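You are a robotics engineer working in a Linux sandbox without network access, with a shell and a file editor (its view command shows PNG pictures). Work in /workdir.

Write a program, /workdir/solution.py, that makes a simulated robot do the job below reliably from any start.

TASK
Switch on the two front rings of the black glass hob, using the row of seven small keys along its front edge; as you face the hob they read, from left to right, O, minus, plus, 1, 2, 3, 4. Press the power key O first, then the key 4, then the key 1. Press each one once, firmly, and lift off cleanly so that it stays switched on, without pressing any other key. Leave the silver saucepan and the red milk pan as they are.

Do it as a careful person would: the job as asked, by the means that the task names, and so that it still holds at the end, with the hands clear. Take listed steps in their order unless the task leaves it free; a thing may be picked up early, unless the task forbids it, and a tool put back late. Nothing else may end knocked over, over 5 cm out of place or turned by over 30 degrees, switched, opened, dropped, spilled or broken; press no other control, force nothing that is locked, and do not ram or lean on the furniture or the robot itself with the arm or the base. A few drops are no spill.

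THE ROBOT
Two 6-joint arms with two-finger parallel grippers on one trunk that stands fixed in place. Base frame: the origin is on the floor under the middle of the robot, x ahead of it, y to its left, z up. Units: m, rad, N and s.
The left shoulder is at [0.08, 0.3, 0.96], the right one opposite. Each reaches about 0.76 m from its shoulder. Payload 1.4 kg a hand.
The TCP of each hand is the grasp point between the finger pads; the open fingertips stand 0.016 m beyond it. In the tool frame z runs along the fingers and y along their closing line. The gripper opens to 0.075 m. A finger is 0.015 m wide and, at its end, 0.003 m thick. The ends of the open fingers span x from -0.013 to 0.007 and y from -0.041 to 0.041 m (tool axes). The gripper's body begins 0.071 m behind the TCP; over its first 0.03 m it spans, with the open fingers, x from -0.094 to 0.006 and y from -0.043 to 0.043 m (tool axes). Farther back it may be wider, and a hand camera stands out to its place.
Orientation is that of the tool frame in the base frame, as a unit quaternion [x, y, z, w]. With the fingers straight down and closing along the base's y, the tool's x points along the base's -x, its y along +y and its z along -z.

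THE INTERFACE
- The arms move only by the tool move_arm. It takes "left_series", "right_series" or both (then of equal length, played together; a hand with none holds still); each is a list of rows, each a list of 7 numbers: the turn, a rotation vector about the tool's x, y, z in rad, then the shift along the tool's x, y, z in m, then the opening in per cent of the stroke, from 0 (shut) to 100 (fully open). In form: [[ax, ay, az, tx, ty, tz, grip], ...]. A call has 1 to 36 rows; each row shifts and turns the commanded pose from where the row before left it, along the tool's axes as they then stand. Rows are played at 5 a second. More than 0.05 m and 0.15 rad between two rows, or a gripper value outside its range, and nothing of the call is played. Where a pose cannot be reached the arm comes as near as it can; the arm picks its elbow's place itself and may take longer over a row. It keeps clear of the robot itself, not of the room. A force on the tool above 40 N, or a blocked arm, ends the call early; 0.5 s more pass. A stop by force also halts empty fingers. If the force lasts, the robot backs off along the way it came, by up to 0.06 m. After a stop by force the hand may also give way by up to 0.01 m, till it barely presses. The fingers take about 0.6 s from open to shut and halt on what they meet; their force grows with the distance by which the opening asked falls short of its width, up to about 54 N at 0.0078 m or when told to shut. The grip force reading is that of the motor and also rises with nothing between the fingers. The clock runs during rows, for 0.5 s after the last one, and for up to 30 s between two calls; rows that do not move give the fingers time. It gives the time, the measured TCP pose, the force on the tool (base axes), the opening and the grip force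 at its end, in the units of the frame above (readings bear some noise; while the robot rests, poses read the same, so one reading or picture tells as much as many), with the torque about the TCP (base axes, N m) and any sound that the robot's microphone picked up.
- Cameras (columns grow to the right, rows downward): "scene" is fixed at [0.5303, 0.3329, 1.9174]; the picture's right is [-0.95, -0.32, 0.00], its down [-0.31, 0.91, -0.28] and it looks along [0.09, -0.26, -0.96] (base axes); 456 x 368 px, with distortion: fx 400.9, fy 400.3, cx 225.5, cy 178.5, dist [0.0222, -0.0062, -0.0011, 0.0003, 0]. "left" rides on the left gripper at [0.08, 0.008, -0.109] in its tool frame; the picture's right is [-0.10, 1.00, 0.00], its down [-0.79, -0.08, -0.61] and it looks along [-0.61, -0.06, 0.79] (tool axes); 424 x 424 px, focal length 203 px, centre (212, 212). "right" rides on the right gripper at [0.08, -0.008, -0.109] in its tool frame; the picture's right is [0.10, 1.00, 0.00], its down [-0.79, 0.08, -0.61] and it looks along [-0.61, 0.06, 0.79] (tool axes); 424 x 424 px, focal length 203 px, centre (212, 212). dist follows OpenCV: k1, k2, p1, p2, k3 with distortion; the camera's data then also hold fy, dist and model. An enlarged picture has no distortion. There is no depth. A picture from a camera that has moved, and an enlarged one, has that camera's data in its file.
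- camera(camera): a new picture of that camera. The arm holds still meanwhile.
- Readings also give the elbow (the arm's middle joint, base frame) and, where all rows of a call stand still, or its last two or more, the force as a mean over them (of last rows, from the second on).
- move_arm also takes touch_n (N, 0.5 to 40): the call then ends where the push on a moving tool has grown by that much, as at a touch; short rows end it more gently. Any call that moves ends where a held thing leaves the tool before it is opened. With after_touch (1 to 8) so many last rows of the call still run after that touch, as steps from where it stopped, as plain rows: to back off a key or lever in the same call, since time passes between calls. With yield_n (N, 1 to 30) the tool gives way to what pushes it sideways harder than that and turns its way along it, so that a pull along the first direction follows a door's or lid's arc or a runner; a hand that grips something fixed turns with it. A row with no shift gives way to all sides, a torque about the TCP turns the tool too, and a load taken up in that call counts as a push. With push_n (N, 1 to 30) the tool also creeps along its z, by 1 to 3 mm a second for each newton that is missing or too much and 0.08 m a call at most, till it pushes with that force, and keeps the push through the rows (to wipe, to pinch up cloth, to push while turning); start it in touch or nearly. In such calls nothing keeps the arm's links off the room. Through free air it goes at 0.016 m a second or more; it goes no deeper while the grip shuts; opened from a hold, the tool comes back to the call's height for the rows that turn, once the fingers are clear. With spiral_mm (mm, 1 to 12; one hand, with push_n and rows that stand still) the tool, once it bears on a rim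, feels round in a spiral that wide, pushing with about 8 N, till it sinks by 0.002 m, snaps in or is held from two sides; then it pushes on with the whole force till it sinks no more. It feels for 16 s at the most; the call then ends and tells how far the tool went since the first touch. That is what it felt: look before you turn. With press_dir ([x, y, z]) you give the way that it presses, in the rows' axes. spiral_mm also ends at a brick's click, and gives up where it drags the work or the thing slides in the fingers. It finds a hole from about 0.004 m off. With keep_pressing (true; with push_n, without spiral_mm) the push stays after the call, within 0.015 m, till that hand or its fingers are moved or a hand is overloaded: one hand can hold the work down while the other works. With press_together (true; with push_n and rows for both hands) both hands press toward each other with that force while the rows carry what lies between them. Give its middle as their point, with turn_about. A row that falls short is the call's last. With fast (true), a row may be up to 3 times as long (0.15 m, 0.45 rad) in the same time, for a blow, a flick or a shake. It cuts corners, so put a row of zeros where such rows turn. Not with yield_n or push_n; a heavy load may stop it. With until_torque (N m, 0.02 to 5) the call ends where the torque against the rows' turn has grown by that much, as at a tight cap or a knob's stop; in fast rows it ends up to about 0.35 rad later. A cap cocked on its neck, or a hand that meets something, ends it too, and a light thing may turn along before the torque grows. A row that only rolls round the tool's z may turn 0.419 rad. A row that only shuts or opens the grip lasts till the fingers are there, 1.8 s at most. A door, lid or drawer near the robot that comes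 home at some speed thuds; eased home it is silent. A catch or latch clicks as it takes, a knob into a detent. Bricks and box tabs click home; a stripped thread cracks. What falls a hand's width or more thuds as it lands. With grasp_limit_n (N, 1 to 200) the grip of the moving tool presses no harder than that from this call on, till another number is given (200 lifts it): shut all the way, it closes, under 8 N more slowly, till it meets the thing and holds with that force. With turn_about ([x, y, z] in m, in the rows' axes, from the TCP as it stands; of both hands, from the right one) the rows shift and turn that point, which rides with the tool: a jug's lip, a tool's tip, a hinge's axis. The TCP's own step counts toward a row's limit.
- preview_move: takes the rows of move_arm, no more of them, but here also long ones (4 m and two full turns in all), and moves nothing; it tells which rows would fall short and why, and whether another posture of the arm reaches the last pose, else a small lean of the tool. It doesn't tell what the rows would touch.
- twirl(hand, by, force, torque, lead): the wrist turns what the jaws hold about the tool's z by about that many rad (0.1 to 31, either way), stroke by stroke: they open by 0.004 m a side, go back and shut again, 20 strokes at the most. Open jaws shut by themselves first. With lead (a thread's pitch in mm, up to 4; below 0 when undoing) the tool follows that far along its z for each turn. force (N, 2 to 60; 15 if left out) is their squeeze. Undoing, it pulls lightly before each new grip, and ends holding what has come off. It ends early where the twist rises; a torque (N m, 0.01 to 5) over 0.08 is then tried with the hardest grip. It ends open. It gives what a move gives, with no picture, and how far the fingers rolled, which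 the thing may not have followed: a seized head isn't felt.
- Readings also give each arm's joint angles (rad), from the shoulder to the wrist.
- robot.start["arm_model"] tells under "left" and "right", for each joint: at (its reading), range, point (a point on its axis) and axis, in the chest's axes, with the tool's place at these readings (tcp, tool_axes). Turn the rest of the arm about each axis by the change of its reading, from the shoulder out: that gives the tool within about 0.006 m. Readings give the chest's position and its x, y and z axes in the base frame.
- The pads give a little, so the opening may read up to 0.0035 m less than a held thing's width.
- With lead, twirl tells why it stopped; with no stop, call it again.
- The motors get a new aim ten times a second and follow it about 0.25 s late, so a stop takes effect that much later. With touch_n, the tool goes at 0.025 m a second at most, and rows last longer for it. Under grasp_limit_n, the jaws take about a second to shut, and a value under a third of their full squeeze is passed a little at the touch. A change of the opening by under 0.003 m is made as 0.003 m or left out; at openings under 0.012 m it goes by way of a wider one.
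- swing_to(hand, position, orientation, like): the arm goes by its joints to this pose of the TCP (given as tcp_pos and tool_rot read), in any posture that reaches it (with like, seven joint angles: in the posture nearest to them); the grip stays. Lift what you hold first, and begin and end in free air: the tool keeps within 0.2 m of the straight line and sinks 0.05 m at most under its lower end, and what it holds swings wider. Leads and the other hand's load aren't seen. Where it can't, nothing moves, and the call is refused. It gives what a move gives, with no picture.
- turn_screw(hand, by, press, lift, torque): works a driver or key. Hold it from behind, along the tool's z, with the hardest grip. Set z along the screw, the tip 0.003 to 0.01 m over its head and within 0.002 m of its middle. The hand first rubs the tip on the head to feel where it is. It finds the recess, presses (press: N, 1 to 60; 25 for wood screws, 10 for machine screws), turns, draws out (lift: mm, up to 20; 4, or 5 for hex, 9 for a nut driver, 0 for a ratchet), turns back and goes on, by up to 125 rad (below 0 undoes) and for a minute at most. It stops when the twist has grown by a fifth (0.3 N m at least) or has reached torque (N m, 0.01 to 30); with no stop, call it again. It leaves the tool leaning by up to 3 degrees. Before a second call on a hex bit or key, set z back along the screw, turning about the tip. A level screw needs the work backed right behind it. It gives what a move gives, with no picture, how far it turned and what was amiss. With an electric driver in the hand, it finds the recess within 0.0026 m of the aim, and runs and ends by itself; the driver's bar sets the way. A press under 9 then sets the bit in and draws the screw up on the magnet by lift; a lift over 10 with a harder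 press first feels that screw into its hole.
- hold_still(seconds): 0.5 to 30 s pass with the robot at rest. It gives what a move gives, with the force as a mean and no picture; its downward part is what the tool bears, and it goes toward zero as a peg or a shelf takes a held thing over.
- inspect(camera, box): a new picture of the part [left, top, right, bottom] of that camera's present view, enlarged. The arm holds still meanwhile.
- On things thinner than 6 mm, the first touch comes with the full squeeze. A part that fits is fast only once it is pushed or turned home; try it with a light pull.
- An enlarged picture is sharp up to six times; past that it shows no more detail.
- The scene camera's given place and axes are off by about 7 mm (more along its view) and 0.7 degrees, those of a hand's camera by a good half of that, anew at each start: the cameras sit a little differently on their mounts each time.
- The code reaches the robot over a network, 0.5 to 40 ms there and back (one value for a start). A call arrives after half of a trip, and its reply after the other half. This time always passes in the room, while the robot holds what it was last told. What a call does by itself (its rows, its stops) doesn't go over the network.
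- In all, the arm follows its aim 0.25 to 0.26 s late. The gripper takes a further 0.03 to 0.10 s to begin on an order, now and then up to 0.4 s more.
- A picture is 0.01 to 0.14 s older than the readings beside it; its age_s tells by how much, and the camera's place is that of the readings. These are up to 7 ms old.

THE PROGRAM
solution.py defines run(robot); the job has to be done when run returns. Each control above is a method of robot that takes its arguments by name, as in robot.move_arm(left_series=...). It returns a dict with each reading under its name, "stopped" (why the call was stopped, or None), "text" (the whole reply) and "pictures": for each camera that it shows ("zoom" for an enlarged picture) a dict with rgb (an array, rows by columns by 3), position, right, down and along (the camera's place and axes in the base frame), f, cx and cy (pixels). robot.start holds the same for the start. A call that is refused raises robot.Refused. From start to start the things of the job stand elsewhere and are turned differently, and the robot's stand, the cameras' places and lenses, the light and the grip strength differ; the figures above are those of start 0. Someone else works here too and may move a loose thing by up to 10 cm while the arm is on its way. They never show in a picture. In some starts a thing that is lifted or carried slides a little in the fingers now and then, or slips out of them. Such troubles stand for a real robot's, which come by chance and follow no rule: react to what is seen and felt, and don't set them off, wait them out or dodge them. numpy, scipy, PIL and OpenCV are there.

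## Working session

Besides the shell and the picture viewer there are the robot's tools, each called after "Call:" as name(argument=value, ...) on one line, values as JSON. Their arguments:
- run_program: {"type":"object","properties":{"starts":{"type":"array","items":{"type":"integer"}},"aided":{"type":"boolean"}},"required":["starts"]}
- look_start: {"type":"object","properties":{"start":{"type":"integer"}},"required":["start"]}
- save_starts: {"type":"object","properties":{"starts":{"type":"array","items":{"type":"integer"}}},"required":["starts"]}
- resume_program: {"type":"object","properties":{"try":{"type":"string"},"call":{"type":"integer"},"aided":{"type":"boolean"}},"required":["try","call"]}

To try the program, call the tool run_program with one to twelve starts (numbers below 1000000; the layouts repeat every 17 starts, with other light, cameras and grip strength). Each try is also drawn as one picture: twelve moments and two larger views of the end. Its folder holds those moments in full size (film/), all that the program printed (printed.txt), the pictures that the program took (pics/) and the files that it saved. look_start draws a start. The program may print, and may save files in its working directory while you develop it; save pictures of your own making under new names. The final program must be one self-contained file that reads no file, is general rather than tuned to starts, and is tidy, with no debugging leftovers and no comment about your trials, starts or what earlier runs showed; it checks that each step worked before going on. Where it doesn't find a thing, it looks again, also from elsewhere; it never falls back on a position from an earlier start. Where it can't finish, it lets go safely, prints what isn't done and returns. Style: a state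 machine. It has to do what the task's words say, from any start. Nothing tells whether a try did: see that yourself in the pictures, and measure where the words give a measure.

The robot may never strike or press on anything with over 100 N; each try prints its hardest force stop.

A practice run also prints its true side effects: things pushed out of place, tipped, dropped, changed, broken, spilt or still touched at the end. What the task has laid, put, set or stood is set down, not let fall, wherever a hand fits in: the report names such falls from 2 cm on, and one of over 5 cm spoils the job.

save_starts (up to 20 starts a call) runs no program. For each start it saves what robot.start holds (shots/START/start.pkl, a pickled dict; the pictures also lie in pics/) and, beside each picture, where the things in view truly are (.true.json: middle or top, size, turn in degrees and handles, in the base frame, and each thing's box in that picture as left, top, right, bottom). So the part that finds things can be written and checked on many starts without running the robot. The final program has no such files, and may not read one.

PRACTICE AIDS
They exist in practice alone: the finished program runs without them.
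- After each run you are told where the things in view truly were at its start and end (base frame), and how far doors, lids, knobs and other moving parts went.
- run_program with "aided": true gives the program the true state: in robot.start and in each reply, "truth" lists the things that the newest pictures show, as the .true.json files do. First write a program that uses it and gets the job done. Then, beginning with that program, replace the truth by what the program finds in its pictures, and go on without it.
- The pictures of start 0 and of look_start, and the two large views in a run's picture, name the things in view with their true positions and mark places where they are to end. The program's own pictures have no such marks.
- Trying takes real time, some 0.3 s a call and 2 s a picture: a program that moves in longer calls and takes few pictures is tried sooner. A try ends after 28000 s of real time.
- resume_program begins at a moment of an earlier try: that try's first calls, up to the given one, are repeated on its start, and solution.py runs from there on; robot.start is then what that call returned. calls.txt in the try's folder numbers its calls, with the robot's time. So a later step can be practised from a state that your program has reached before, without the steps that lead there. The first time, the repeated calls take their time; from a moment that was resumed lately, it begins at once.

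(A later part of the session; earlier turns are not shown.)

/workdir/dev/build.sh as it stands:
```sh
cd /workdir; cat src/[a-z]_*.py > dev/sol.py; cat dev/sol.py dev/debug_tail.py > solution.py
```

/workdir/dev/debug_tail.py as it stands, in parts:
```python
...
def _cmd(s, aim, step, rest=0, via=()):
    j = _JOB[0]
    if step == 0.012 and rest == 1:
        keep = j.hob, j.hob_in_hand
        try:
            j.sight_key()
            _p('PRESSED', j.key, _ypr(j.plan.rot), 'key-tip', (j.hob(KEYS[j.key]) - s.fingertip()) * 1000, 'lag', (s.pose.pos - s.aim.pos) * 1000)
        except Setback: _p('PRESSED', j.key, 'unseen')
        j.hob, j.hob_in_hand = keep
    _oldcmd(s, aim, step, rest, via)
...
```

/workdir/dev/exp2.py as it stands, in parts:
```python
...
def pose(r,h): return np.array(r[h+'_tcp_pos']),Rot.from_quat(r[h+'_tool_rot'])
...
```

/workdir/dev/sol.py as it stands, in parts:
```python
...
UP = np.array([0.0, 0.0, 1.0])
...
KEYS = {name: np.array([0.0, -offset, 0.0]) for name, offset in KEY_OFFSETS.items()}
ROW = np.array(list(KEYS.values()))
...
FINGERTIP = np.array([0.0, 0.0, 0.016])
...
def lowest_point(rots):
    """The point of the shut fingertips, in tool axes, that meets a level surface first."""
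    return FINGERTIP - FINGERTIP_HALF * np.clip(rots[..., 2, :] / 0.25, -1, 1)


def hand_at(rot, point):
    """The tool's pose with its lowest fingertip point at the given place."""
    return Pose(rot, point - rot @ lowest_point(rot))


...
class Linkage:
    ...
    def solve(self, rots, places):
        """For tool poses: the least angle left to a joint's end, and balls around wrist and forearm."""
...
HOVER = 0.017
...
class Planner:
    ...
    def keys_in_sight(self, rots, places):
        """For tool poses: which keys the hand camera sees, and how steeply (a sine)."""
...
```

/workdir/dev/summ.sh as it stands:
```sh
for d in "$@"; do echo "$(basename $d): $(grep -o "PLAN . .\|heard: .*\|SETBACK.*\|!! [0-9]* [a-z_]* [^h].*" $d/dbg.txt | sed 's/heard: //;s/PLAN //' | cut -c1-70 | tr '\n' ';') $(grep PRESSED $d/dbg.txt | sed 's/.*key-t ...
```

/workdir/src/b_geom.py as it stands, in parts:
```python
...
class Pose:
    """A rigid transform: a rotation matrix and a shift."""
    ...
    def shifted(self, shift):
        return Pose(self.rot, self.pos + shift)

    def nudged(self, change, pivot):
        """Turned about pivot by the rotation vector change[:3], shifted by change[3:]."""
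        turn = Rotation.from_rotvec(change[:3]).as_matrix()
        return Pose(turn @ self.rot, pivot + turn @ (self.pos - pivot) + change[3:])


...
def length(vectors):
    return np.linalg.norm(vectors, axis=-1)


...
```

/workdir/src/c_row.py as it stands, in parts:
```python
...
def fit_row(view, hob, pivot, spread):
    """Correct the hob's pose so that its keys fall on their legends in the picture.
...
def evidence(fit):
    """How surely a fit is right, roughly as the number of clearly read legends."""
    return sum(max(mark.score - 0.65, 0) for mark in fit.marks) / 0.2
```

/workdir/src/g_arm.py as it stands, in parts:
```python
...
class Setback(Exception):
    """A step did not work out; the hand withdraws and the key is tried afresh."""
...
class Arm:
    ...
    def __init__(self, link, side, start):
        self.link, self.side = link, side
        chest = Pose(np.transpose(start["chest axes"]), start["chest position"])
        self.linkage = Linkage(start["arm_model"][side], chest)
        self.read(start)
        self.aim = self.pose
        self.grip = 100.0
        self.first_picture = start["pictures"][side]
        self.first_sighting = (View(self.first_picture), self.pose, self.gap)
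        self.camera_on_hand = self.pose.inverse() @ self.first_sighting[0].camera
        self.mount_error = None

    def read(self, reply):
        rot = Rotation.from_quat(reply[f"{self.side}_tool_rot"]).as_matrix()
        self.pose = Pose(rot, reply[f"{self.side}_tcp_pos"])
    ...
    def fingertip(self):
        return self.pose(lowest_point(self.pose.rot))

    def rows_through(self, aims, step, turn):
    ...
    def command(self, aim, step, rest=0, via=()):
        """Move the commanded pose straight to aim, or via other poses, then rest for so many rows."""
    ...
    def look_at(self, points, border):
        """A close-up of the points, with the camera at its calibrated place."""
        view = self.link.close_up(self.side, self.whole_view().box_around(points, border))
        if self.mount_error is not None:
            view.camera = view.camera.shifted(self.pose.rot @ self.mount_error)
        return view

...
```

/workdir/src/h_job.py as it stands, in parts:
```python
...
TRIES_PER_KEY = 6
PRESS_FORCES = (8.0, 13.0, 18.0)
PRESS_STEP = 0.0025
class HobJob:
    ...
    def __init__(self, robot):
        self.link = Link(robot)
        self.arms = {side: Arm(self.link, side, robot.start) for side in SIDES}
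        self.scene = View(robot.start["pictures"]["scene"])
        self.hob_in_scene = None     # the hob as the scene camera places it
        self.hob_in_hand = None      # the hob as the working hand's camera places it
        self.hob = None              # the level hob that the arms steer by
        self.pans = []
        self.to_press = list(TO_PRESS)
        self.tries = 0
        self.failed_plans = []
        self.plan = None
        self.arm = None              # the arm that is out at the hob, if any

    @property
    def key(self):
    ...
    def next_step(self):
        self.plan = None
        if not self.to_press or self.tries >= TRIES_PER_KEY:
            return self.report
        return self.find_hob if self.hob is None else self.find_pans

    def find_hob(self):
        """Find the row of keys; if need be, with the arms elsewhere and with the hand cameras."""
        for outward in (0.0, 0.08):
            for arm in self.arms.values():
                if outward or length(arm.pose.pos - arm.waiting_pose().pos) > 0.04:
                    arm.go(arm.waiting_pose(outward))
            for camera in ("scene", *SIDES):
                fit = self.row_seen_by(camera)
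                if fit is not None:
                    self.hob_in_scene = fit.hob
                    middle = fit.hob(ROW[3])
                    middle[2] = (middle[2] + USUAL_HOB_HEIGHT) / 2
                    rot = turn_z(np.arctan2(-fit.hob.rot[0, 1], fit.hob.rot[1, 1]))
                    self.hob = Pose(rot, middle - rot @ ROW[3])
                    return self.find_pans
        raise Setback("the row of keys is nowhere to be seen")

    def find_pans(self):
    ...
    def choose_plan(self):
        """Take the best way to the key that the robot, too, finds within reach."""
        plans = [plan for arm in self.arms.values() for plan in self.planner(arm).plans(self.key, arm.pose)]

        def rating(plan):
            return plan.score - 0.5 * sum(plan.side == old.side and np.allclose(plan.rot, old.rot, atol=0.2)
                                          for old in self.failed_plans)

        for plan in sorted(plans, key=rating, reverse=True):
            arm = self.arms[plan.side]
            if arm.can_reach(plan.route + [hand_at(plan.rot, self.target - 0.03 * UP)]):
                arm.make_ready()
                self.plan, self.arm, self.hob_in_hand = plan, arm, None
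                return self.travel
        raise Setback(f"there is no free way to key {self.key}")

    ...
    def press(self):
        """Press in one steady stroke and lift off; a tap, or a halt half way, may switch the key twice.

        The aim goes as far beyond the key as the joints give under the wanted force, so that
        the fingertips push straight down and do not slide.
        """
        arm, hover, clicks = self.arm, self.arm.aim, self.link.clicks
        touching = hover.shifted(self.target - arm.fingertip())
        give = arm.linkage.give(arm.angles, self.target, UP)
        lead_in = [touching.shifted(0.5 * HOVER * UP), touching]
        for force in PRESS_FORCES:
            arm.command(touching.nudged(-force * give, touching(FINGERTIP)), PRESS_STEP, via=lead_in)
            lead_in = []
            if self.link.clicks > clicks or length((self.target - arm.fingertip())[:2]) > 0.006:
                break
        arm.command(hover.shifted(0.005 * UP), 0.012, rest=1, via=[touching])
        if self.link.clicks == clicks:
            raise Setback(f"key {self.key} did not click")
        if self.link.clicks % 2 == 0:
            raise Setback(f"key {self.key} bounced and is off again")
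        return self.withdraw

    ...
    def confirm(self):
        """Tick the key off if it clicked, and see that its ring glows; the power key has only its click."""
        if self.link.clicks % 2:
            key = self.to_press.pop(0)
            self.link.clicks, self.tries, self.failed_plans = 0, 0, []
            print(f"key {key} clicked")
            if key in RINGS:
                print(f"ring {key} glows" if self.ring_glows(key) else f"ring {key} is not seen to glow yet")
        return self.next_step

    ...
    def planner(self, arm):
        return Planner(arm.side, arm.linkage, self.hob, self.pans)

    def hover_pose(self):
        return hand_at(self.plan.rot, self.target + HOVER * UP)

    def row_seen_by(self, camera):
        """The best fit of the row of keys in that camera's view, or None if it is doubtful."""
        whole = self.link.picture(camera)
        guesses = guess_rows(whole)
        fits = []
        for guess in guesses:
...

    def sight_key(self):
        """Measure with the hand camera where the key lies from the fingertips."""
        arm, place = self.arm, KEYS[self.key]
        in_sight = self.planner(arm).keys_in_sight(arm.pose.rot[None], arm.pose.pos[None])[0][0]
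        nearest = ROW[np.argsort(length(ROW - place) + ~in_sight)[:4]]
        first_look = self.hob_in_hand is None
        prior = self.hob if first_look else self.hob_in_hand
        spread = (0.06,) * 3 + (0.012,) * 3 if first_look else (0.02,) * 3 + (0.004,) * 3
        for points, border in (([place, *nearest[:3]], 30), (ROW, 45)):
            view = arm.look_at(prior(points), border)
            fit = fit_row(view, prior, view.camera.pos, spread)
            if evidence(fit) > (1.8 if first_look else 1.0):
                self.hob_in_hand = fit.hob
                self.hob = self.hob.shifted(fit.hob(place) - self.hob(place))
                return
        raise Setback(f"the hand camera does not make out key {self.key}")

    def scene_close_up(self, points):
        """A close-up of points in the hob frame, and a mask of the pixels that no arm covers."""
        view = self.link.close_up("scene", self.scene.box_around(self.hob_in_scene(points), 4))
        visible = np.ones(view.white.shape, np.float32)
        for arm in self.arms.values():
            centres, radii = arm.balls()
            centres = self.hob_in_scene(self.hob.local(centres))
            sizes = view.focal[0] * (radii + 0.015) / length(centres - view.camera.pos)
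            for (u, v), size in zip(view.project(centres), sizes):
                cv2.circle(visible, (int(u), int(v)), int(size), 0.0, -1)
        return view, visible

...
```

```bash
cd /workdir && python - <<'E'
p='src/g_arm.py'; s=open(p).read()
s=s.replace('''        self.mount_error = None

    def read''','''        self.mount_error = None
        self.lean = np.eye(3)        # how the hand's read orientation is turned from its true one

    def read''')
s=s.replace('''        return self.pose(lowest_point(self.pose.rot))
''','''        return self.pose(lowest_point(self.lean.T @ self.pose.rot))
''')
open(p,'w').write(s)

p='src/h_job.py'; s=open(p).read()
s=s.replace('PRESS_FORCES = (8.0, 13.0, 18.0)','PRESS_FORCES = (8.0, 10.0, 15.0, 22.0)')
s=s.replace('''        self.hob_in_hand = None      # the hob as the working hand's camera places it
''','')
s=s.replace('''        self.tries = 0
        self.failed_plans = []
        self.plan = None
''','''        self.tries = 0
        self.silent_presses = 0
        self.failed_plans = []
        self.plan = None
        self.sighted = False         # whether the hand camera has seen the keys on this approach
''')
s=s.replace('''                self.plan, self.arm, self.hob_in_hand = plan, arm, None
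''','''                self.plan, self.arm, self.sighted = plan, arm, False
''')
a=s.index('        give = arm.linkage.give'); b=s.index('        if self.link.clicks % 2 == 0:')
s=s[:a]+'''        force = PRESS_FORCES[min(self.silent_presses, len(PRESS_FORCES) - 1)]
        give = arm.linkage.give(arm.angles, self.target, force * UP)
        arm.command(touching.nudged(-give, touching(FINGERTIP)), PRESS_STEP,
                    via=[touching.shifted(0.5 * HOVER * UP), touching])
        arm.command(hover.shifted(0.005 * UP), 0.012, rest=1, via=[touching])
        if self.link.clicks == clicks:
            self.silent_presses += 1
            raise Setback(f"key {self.key} did not click")
'''+s[b:]
s=s.replace('''            self.link.clicks, self.tries, self.failed_plans = 0, 0, []
''','''            self.link.clicks, self.tries, self.silent_presses, self.failed_plans = 0, 0, 0, []
''')
s=s.replace('''    def hover_pose(self):
        return hand_at(self.plan.rot, self.target + HOVER * UP)
''','''    def hover_pose(self):
        """The planned pose over the key, making up for the hand's lean where the joints allow."""
        place = self.target + HOVER * UP
        rot = self.arm.lean @ self.plan.rot
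        upright = Pose(rot, place - rot @ lowest_point(self.plan.rot))
        slack = self.arm.linkage.solve(upright.rot, upright.pos)[0]
        return upright if slack > 0.08 else hand_at(self.plan.rot, place)
''')
a=s.index('    def sight_key'); b=s.index('    def scene_close_up')
s=s[:a]+'''    def sight_key(self):
        """Measure with the hand camera how the hand leans and where the key lies from the fingertips."""
        arm, place = self.arm, KEYS[self.key]
        in_sight = self.planner(arm).keys_in_sight(arm.pose.rot[None], arm.pose.pos[None])[0][0]
        nearest = ROW[np.argsort(length(ROW - place) + ~in_sight)[:3]]
        prior = self.hob.turned(arm.lean, arm.fingertip())
        turn, shift, border, needed = (0.02, 0.004, 30, 1.0) if self.sighted else (0.06, 0.012, 50, 1.8)
        for points in ([place, *nearest], ROW):
            view = arm.look_at(prior(points), border)
            fit = fit_row(view, prior, view.camera.pos, (turn,) * 3 + (shift,) * 3)
            if evidence(fit) > needed:
                arm.lean = fit.hob.rot @ self.hob.rot.T
                self.hob = fit.hob.turned(arm.lean.T, arm.fingertip())
                self.sighted = True
                return
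            border += 30
        raise Setback(f"the hand camera does not make out key {self.key}")

'''+s[b:]
open(p,'w').write(s)

p='src/b_geom.py'; s=open(p).read()
s=s.replace('''    def nudged(self, change, pivot):
        """Turned about pivot by the rotation vector change[:3], shifted by change[3:]."""
        turn = Rotation.from_rotvec(change[:3]).as_matrix()
        return Pose(turn @ self.rot, pivot + turn @ (self.pos - pivot) + change[3:])
''','''    def turned(self, turn, pivot):
        return Pose(turn @ self.rot, pivot + turn @ (self.pos - pivot))

    def nudged(self, change, pivot):
        """Turned about pivot by the rotation vector change[:3], shifted by change[3:]."""
        return self.turned(Rotation.from_rotvec(change[:3]).as_matrix(), pivot).shifted(change[3:])
''')
open(p,'w').write(s)
p='dev/debug_tail.py'; s=open(p).read()
s=s.replace("keep = j.hob, j.hob_in_hand","keep = j.hob, s.lean").replace("j.hob, j.hob_in_hand = keep","j.hob, s.lean = keep")
open(p,'w').write(s)
E
grep -n "hob_in_hand" src/*.py dev/debug_tail.py; sh dev/build.sh; python -c "import solution"; rm -f dbg.txt
```

```text
(no output)
```

```bash
cd /workdir && python - <<'E'
p='src/h_job.py'; s=open(p).read()
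s=s.replace('''        return self.find_hob if self.hob is None else self.find_pans
''','''        return self.find_hob if self.hob is None or self.tries else self.find_pans
''')
s=s.replace('''                    self.hob = Pose(rot, middle - rot @ ROW[3])
''','''                    self.hob = Pose(rot, middle - rot @ ROW[3])
                    for arm in self.arms.values():
                        arm.lean = np.eye(3)
''')
open(p,'w').write(s)
E
sh dev/build.sh; python -c "import solution"; rm -f dbg.txt
```

```text
(no output)
```

Call:
run_program(starts=[122])

```text
start 122: the program ran to its end; ended at 87 s after 69 calls; force stops 0; side effects: none; picture: runs/016_start122/film.png
truly, at the start (base frame, m): hob power key middle [0.554, 0.258, 0.911], slid to -0.0 (shut 0.0, open 0.002); hob four zone key middle [0.554, -0.002, 0.911], slid to -0.0 (shut 0.0, open 0.002); hob one zone key middle [0.554, 0.118, 0.911], slid to -0.0 (shut 0.0, open 0.002); hob two zone key middle [0.554, 0.078, 0.911], slid to -0.0 (shut 0.0, open 0.002); hob three zone key middle [0.554, 0.038, 0.911], slid to -0.0 (shut 0.0, open 0.002); hob plus key middle [0.554, 0.178, 0.911], slid to -0.0 (shut 0.0, open 0.002); hob minus key middle [0.554, 0.218, 0.911], slid to -0.0 (shut 0.0, open 0.002); milk pan middle [0.674, -0.043, 0.962], turned 27.0 degrees; saucepan middle [0.798, 0.256, 0.97], turned 0.0 degrees; oven function knob middle [0.498, 0.276, 0.8], turned to -0.0 degrees (shut 0.0, open 180.0); oven temperature knob middle [0.498, -0.022, 0.8], turned to -0.0 degrees (shut 0.0, open 260.0); white tub middle [0.325, 0.635, 0.92], turned 0.0 degrees; lid middle [0.325, 0.635, 0.935], turned 0.0 degrees; oven manual middle [0.735, 0.515,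 0.915], turned 42.0 degrees; fridge door middle [0.527, -0.665, 1.065], turned to 0.0 degrees (shut 0.0, open 100.0); oven door middle [0.517, 0.128, 0.509], turned to -0.0 degrees (shut 0.0, open 86.0)
truly, at the end (base frame, m): hob power key middle [0.554, 0.258, 0.911], slid to -0.0 (shut 0.0, open 0.002); hob four zone key middle [0.554, -0.002, 0.911], slid to -0.0 (shut 0.0, open 0.002); hob one zone key middle [0.554, 0.118, 0.911], slid to -0.0 (shut 0.0, open 0.002); hob two zone key middle [0.554, 0.078, 0.911], slid to -0.0 (shut 0.0, open 0.002); hob three zone key middle [0.554, 0.038, 0.911], slid to -0.0 (shut 0.0, open 0.002); hob plus key middle [0.554, 0.178, 0.911], slid to -0.0 (shut 0.0, open 0.002); hob minus key middle [0.554, 0.218, 0.911], slid to -0.0 (shut 0.0, open 0.002); milk pan middle [0.674, -0.043, 0.962], turned 27.0 degrees; saucepan middle [0.798, 0.256, 0.97], turned 0.0 degrees; oven function knob middle [0.498, 0.276, 0.8], turned to -0.0 degrees (shut 0.0, open 180.0); lid middle [0.325, 0.635, 0.935], turned 0.0 degrees; white tub middle [0.325, 0.635, 0.92], turned 0.0 degrees; oven temperature knob middle [0.498, -0.022, 0.8], turned to -0.0 degrees (shut 0.0, open 260.0); fridge door middle [0.527, -0.665, 1.065], turned to 0.0 degrees (shut 0.0, open 100.0)
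truly, parts that move: hob power key slides from 0 (shut) to 2 (open) mm: -0 at the start, -0 to 1.4 on the way, -0 at the end; hob four zone key slides from 0 (shut) to 2 (open) mm: -0 at the start, -0 to 1.2 on the way, -0 at the end; hob one zone key slides from 0 (shut) to 2 (open) mm: -0 at the start, -0 to 1.4 on the way, -0 at the end; hob two zone key slides from 0 (shut) to 2 (open) mm: -0 at the start, -0 to -0 on the way, -0 at the end; hob three zone key slides from 0 (shut) to 2 (open) mm: -0 at the start, -0 to -0 on the way, -0 at the end; hob plus key slides from 0 (shut) to 2 (open) mm: -0 at the start, -0 to -0 on the way, -0 at the end; hob minus key slides from 0 (shut) to 2 (open) mm: -0 at the start, -0 to -0 on the way, -0 at the end; oven function knob turns from 0 (shut) to 180 (open) degrees: -0 at the start, -0 to -0 on the way, -0 at the end
key O clicked
key 4 clicked
ring 4 glows
key 1 clicked
ring 1 glows
done: both front rings are on and the hands are clear
```

```bash
cd /workdir && sh dev/summ.sh runs/016_start* ; cut -c1-150 runs/016_start122/dbg.txt | grep -v " rim \| handle" | sed -n '6,60p'
```

```text
016_start122: O l;click;4 l;click;1 l;click;  [-5.5 -1.3 0.9]  [ 0. -1.7 3.4]  [-0.5 -3.5 2. ]  cpu 18.3
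HOB [573.4 261.8 920.4] [573.4 261.8 928.5]
   mount [ 3.  -8.1  1.2] 0.70
   mv 12 l tip [ 287.1  300.  1039.3] lag [ 1.1 -0.  -1.9] rot [ 0.1  0.1 -0.1] F [ 0.3  0.9 -1. ]
PLAN O left (-0 35 15) room 2.5 score 5.7 away [-8.9  0.1  4.5] 1
   mv 14 l tip [488.4 263.3 979.6] lag [-3.2  1.   0.1] rot [-0.2  0.5  0.4] F [-4.3  0.5 -2.5]
   fit 15 f542 O:0.92 -:0.92 +:0.90 rot [ 1.1  5.1 -0.6]
   sight O key [556.6 261.4 897.9] key-tip [ 68.1  -1.9 -81.7]
   mv 17 l tip [524.9 260.1 931.6] lag [-2.8 -0.5  0.6] rot [-0.3  0.3  0.2] F [-3.8  1.2 -0.7]
   fit 18 f638 -:0.90 O:0.90 +:0.88 rot [ 1.2  4.9 -0.9]
   sight O key [556.1 260.1 900. ] key-tip [ 31.2  -0.  -31.6]
   mv 20 l tip [554.9 258.7 917.4] lag [-3.8 -1.9  1.1] rot [-0.3  0.7  0.1] F [-5.3  0.  -1.4]
   fit 21 f578 O:0.90 -:0.89 +:0.88 rot [ 1.3  4.8 -0.5]
   sight O key [556.1 259.9 900.6] key-tip [  1.2   1.2 -16.9]
   !! 22 move_arm heard: click
   mv 22 l tip [558.3 260.2 899.1] lag [20.8 -1.3 36.9] rot [-0.2 -7.   0.1] F [-5.2  1.4  7.8]
   fit 23 f408 -:0.87 +:0.86 1:0.74 O:0.79 rot [1.5 5.1 0.8]
   sight O key [552.8 258.9 899.9] key-tip [-5.5 -1.3  0.9]
PRESSED O (-0 35 15) key-tip [-5.5 -1.3  0.9] lag [20.8 -1.3 36.9]
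   mv 24 l tip [558.2 260.2 914. ] lag [-0.4 -0.4 -7.3] rot [-0.1  1.  -0. ] F [-1.3  0.5 -1.2]
   mv 26 l tip [484.  262.2 960.2] lag [ 5.5  1.2 -1.4] rot [-0.3 -0.2 -0.4] F [6.  0.9 2. ]
   mv 27 l tip [ 286.6  299.9 1041.7] lag [2.1 0.8 0.3] rot [ 0.4 -0.2 -0.2] F [ 0.8 -1.4 -1.4]
PLAN 4 left (-15 42 -45) room 2.5 score 5.6 away [-8.9  0.1  4.5] 1
   mv 33 l tip [468.9   3.4 956.8] lag [-2.8  3.8 -0.7] rot [ 0.5  0.3 -0.2] F [-2.4  2.8 -1.1]
   fit 34 f552 3:0.85 4:0.88 2:0.87 1:0.83 rot [3.7 4.6 0.9]
   sight 4 key [559.2   6.  899.9] key-tip [ 90.3   2.6 -56.9]
   mv 36 l tip [528.9   2.6 936.3] lag [-1.2  0.3  2.6] rot [ 0.  -0.4  0.2] F [-5.2  3.2 -2.1]
   fit 37 f657 2:0.86 4:0.86 3:0.85 rot [3.7 4.6 1.2]
   sight 4 key [558.8   6.1 899.9] key-tip [ 30.    3.5 -36.4]
   mv 39 l tip [558.6   5.8 918.1] lag [-1.5  0.1  3.8] rot [-0.1 -0.7  0.2] F [-5.6  2.6 -0.5]
   fit 40 f590 2:0.84 4:0.86 3:0.84 rot [3.8 4.7 1.6]
   sight 4 key [557.1   5.5 899.9] key-tip [ -1.5  -0.3 -18.2]
   !! 41 move_arm heard: click
   mv 41 l tip [555.7   7.9 895.6] lag [ 21.  -12.6  52.4] rot [-4.5 -7.2  0.2] F [-6.7  3.6  7.4]
   fit 42 f448 1:0.78 2:0.81 3:0.74 rot [4.1 4.9 1.3]
   sight 4 key [555.8   6.2 899. ] key-tip [ 0.  -1.7  3.4]
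PRESSED 4 (-15 42 -45) key-tip [ 0.  -1.7  3.4] lag [ 21.  -12.6  52.4]
   mv 43 l tip [559.4   4.5 919.6] lag [-0.6 -1.2  0.3] rot [-0.1 -0.3 -0.2] F [-3.8  2.  -1.4]
   mv 45 l tip [483.    4.6 956.9] lag [ 3.6 -1.5 -2.7] rot [-0.2 -0.1 -0.4] F [ 5.  -3.3 -0.2]
   mv 46 l tip [ 288.3  302.8 1043.1] lag [1.9 0.4 0.4] rot [0.3 0.1 0.5] F [-1.1 -1.4 -2.3]
   glow 47 4 True
PLAN 1 left (-0 35 -0) room 2.5 score 5.7 away [-8.9  0.1  4.5] 1
   mv 53 l tip [470.7 129.2 956.6] lag [-4.6  2.8 -0.1] rot [ 0.5  0.7 -0.2] F [-3.4  2.1 -1.6]
   fit 54 f468 2:0.88 +:0.88 3:0.87 1:0.87 -:0.75 rot [ 3.2  4.5 -0.2]
   sight 1 key [557.1 126.9 901.8] key-tip [ 86.3  -2.2 -54.8]
   mv 56 l tip [528.4 123.2 938.3] lag [-1.3 -1.   3.2] rot [-0.1 -0.1  0.1] F [-4.   1.  -0.8]
   fit 57 f504 1:0.86 2:0.89 +:0.89 rot [3.1 4.4 0.1]
   sight 1 key [555.6 126.7 903.2] key-tip [ 27.2   3.6 -35.1]
   mv 59 l tip [556.6 127.1 920.9] lag [-0.4 -0.7  3.9] rot [ 0.4 -0.6  0.1] F [-4.7  1.4 -1.5]
   fit 60 f439 2:0.88 +:0.89 1:0.86 rot [3.1 4.4 0.3]
   sight 1 key [552.1 125.7 904.8] key-tip [ -4.5  -1.5 -16.1]
   !! 61 move_arm heard: click
   mv 61 l tip [552.1 127.5 901.6] lag [19.1 -3.  39.1] rot [-1.4 -6.7  0.4] F [-5.3  2.4  6. ]
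   fit 62 f339 +:0.84 3:0.89 2:0.85 rot [3.3 4.6 0.4]
   sight 1 key [551.6 124.1 903.7] key-tip [-0.5 -3.5  2. ]
PRESSED 1 (-0 35 -0) key-tip [-0.5 -3.5  2. ] lag [19.1 -3.  39.1]
```

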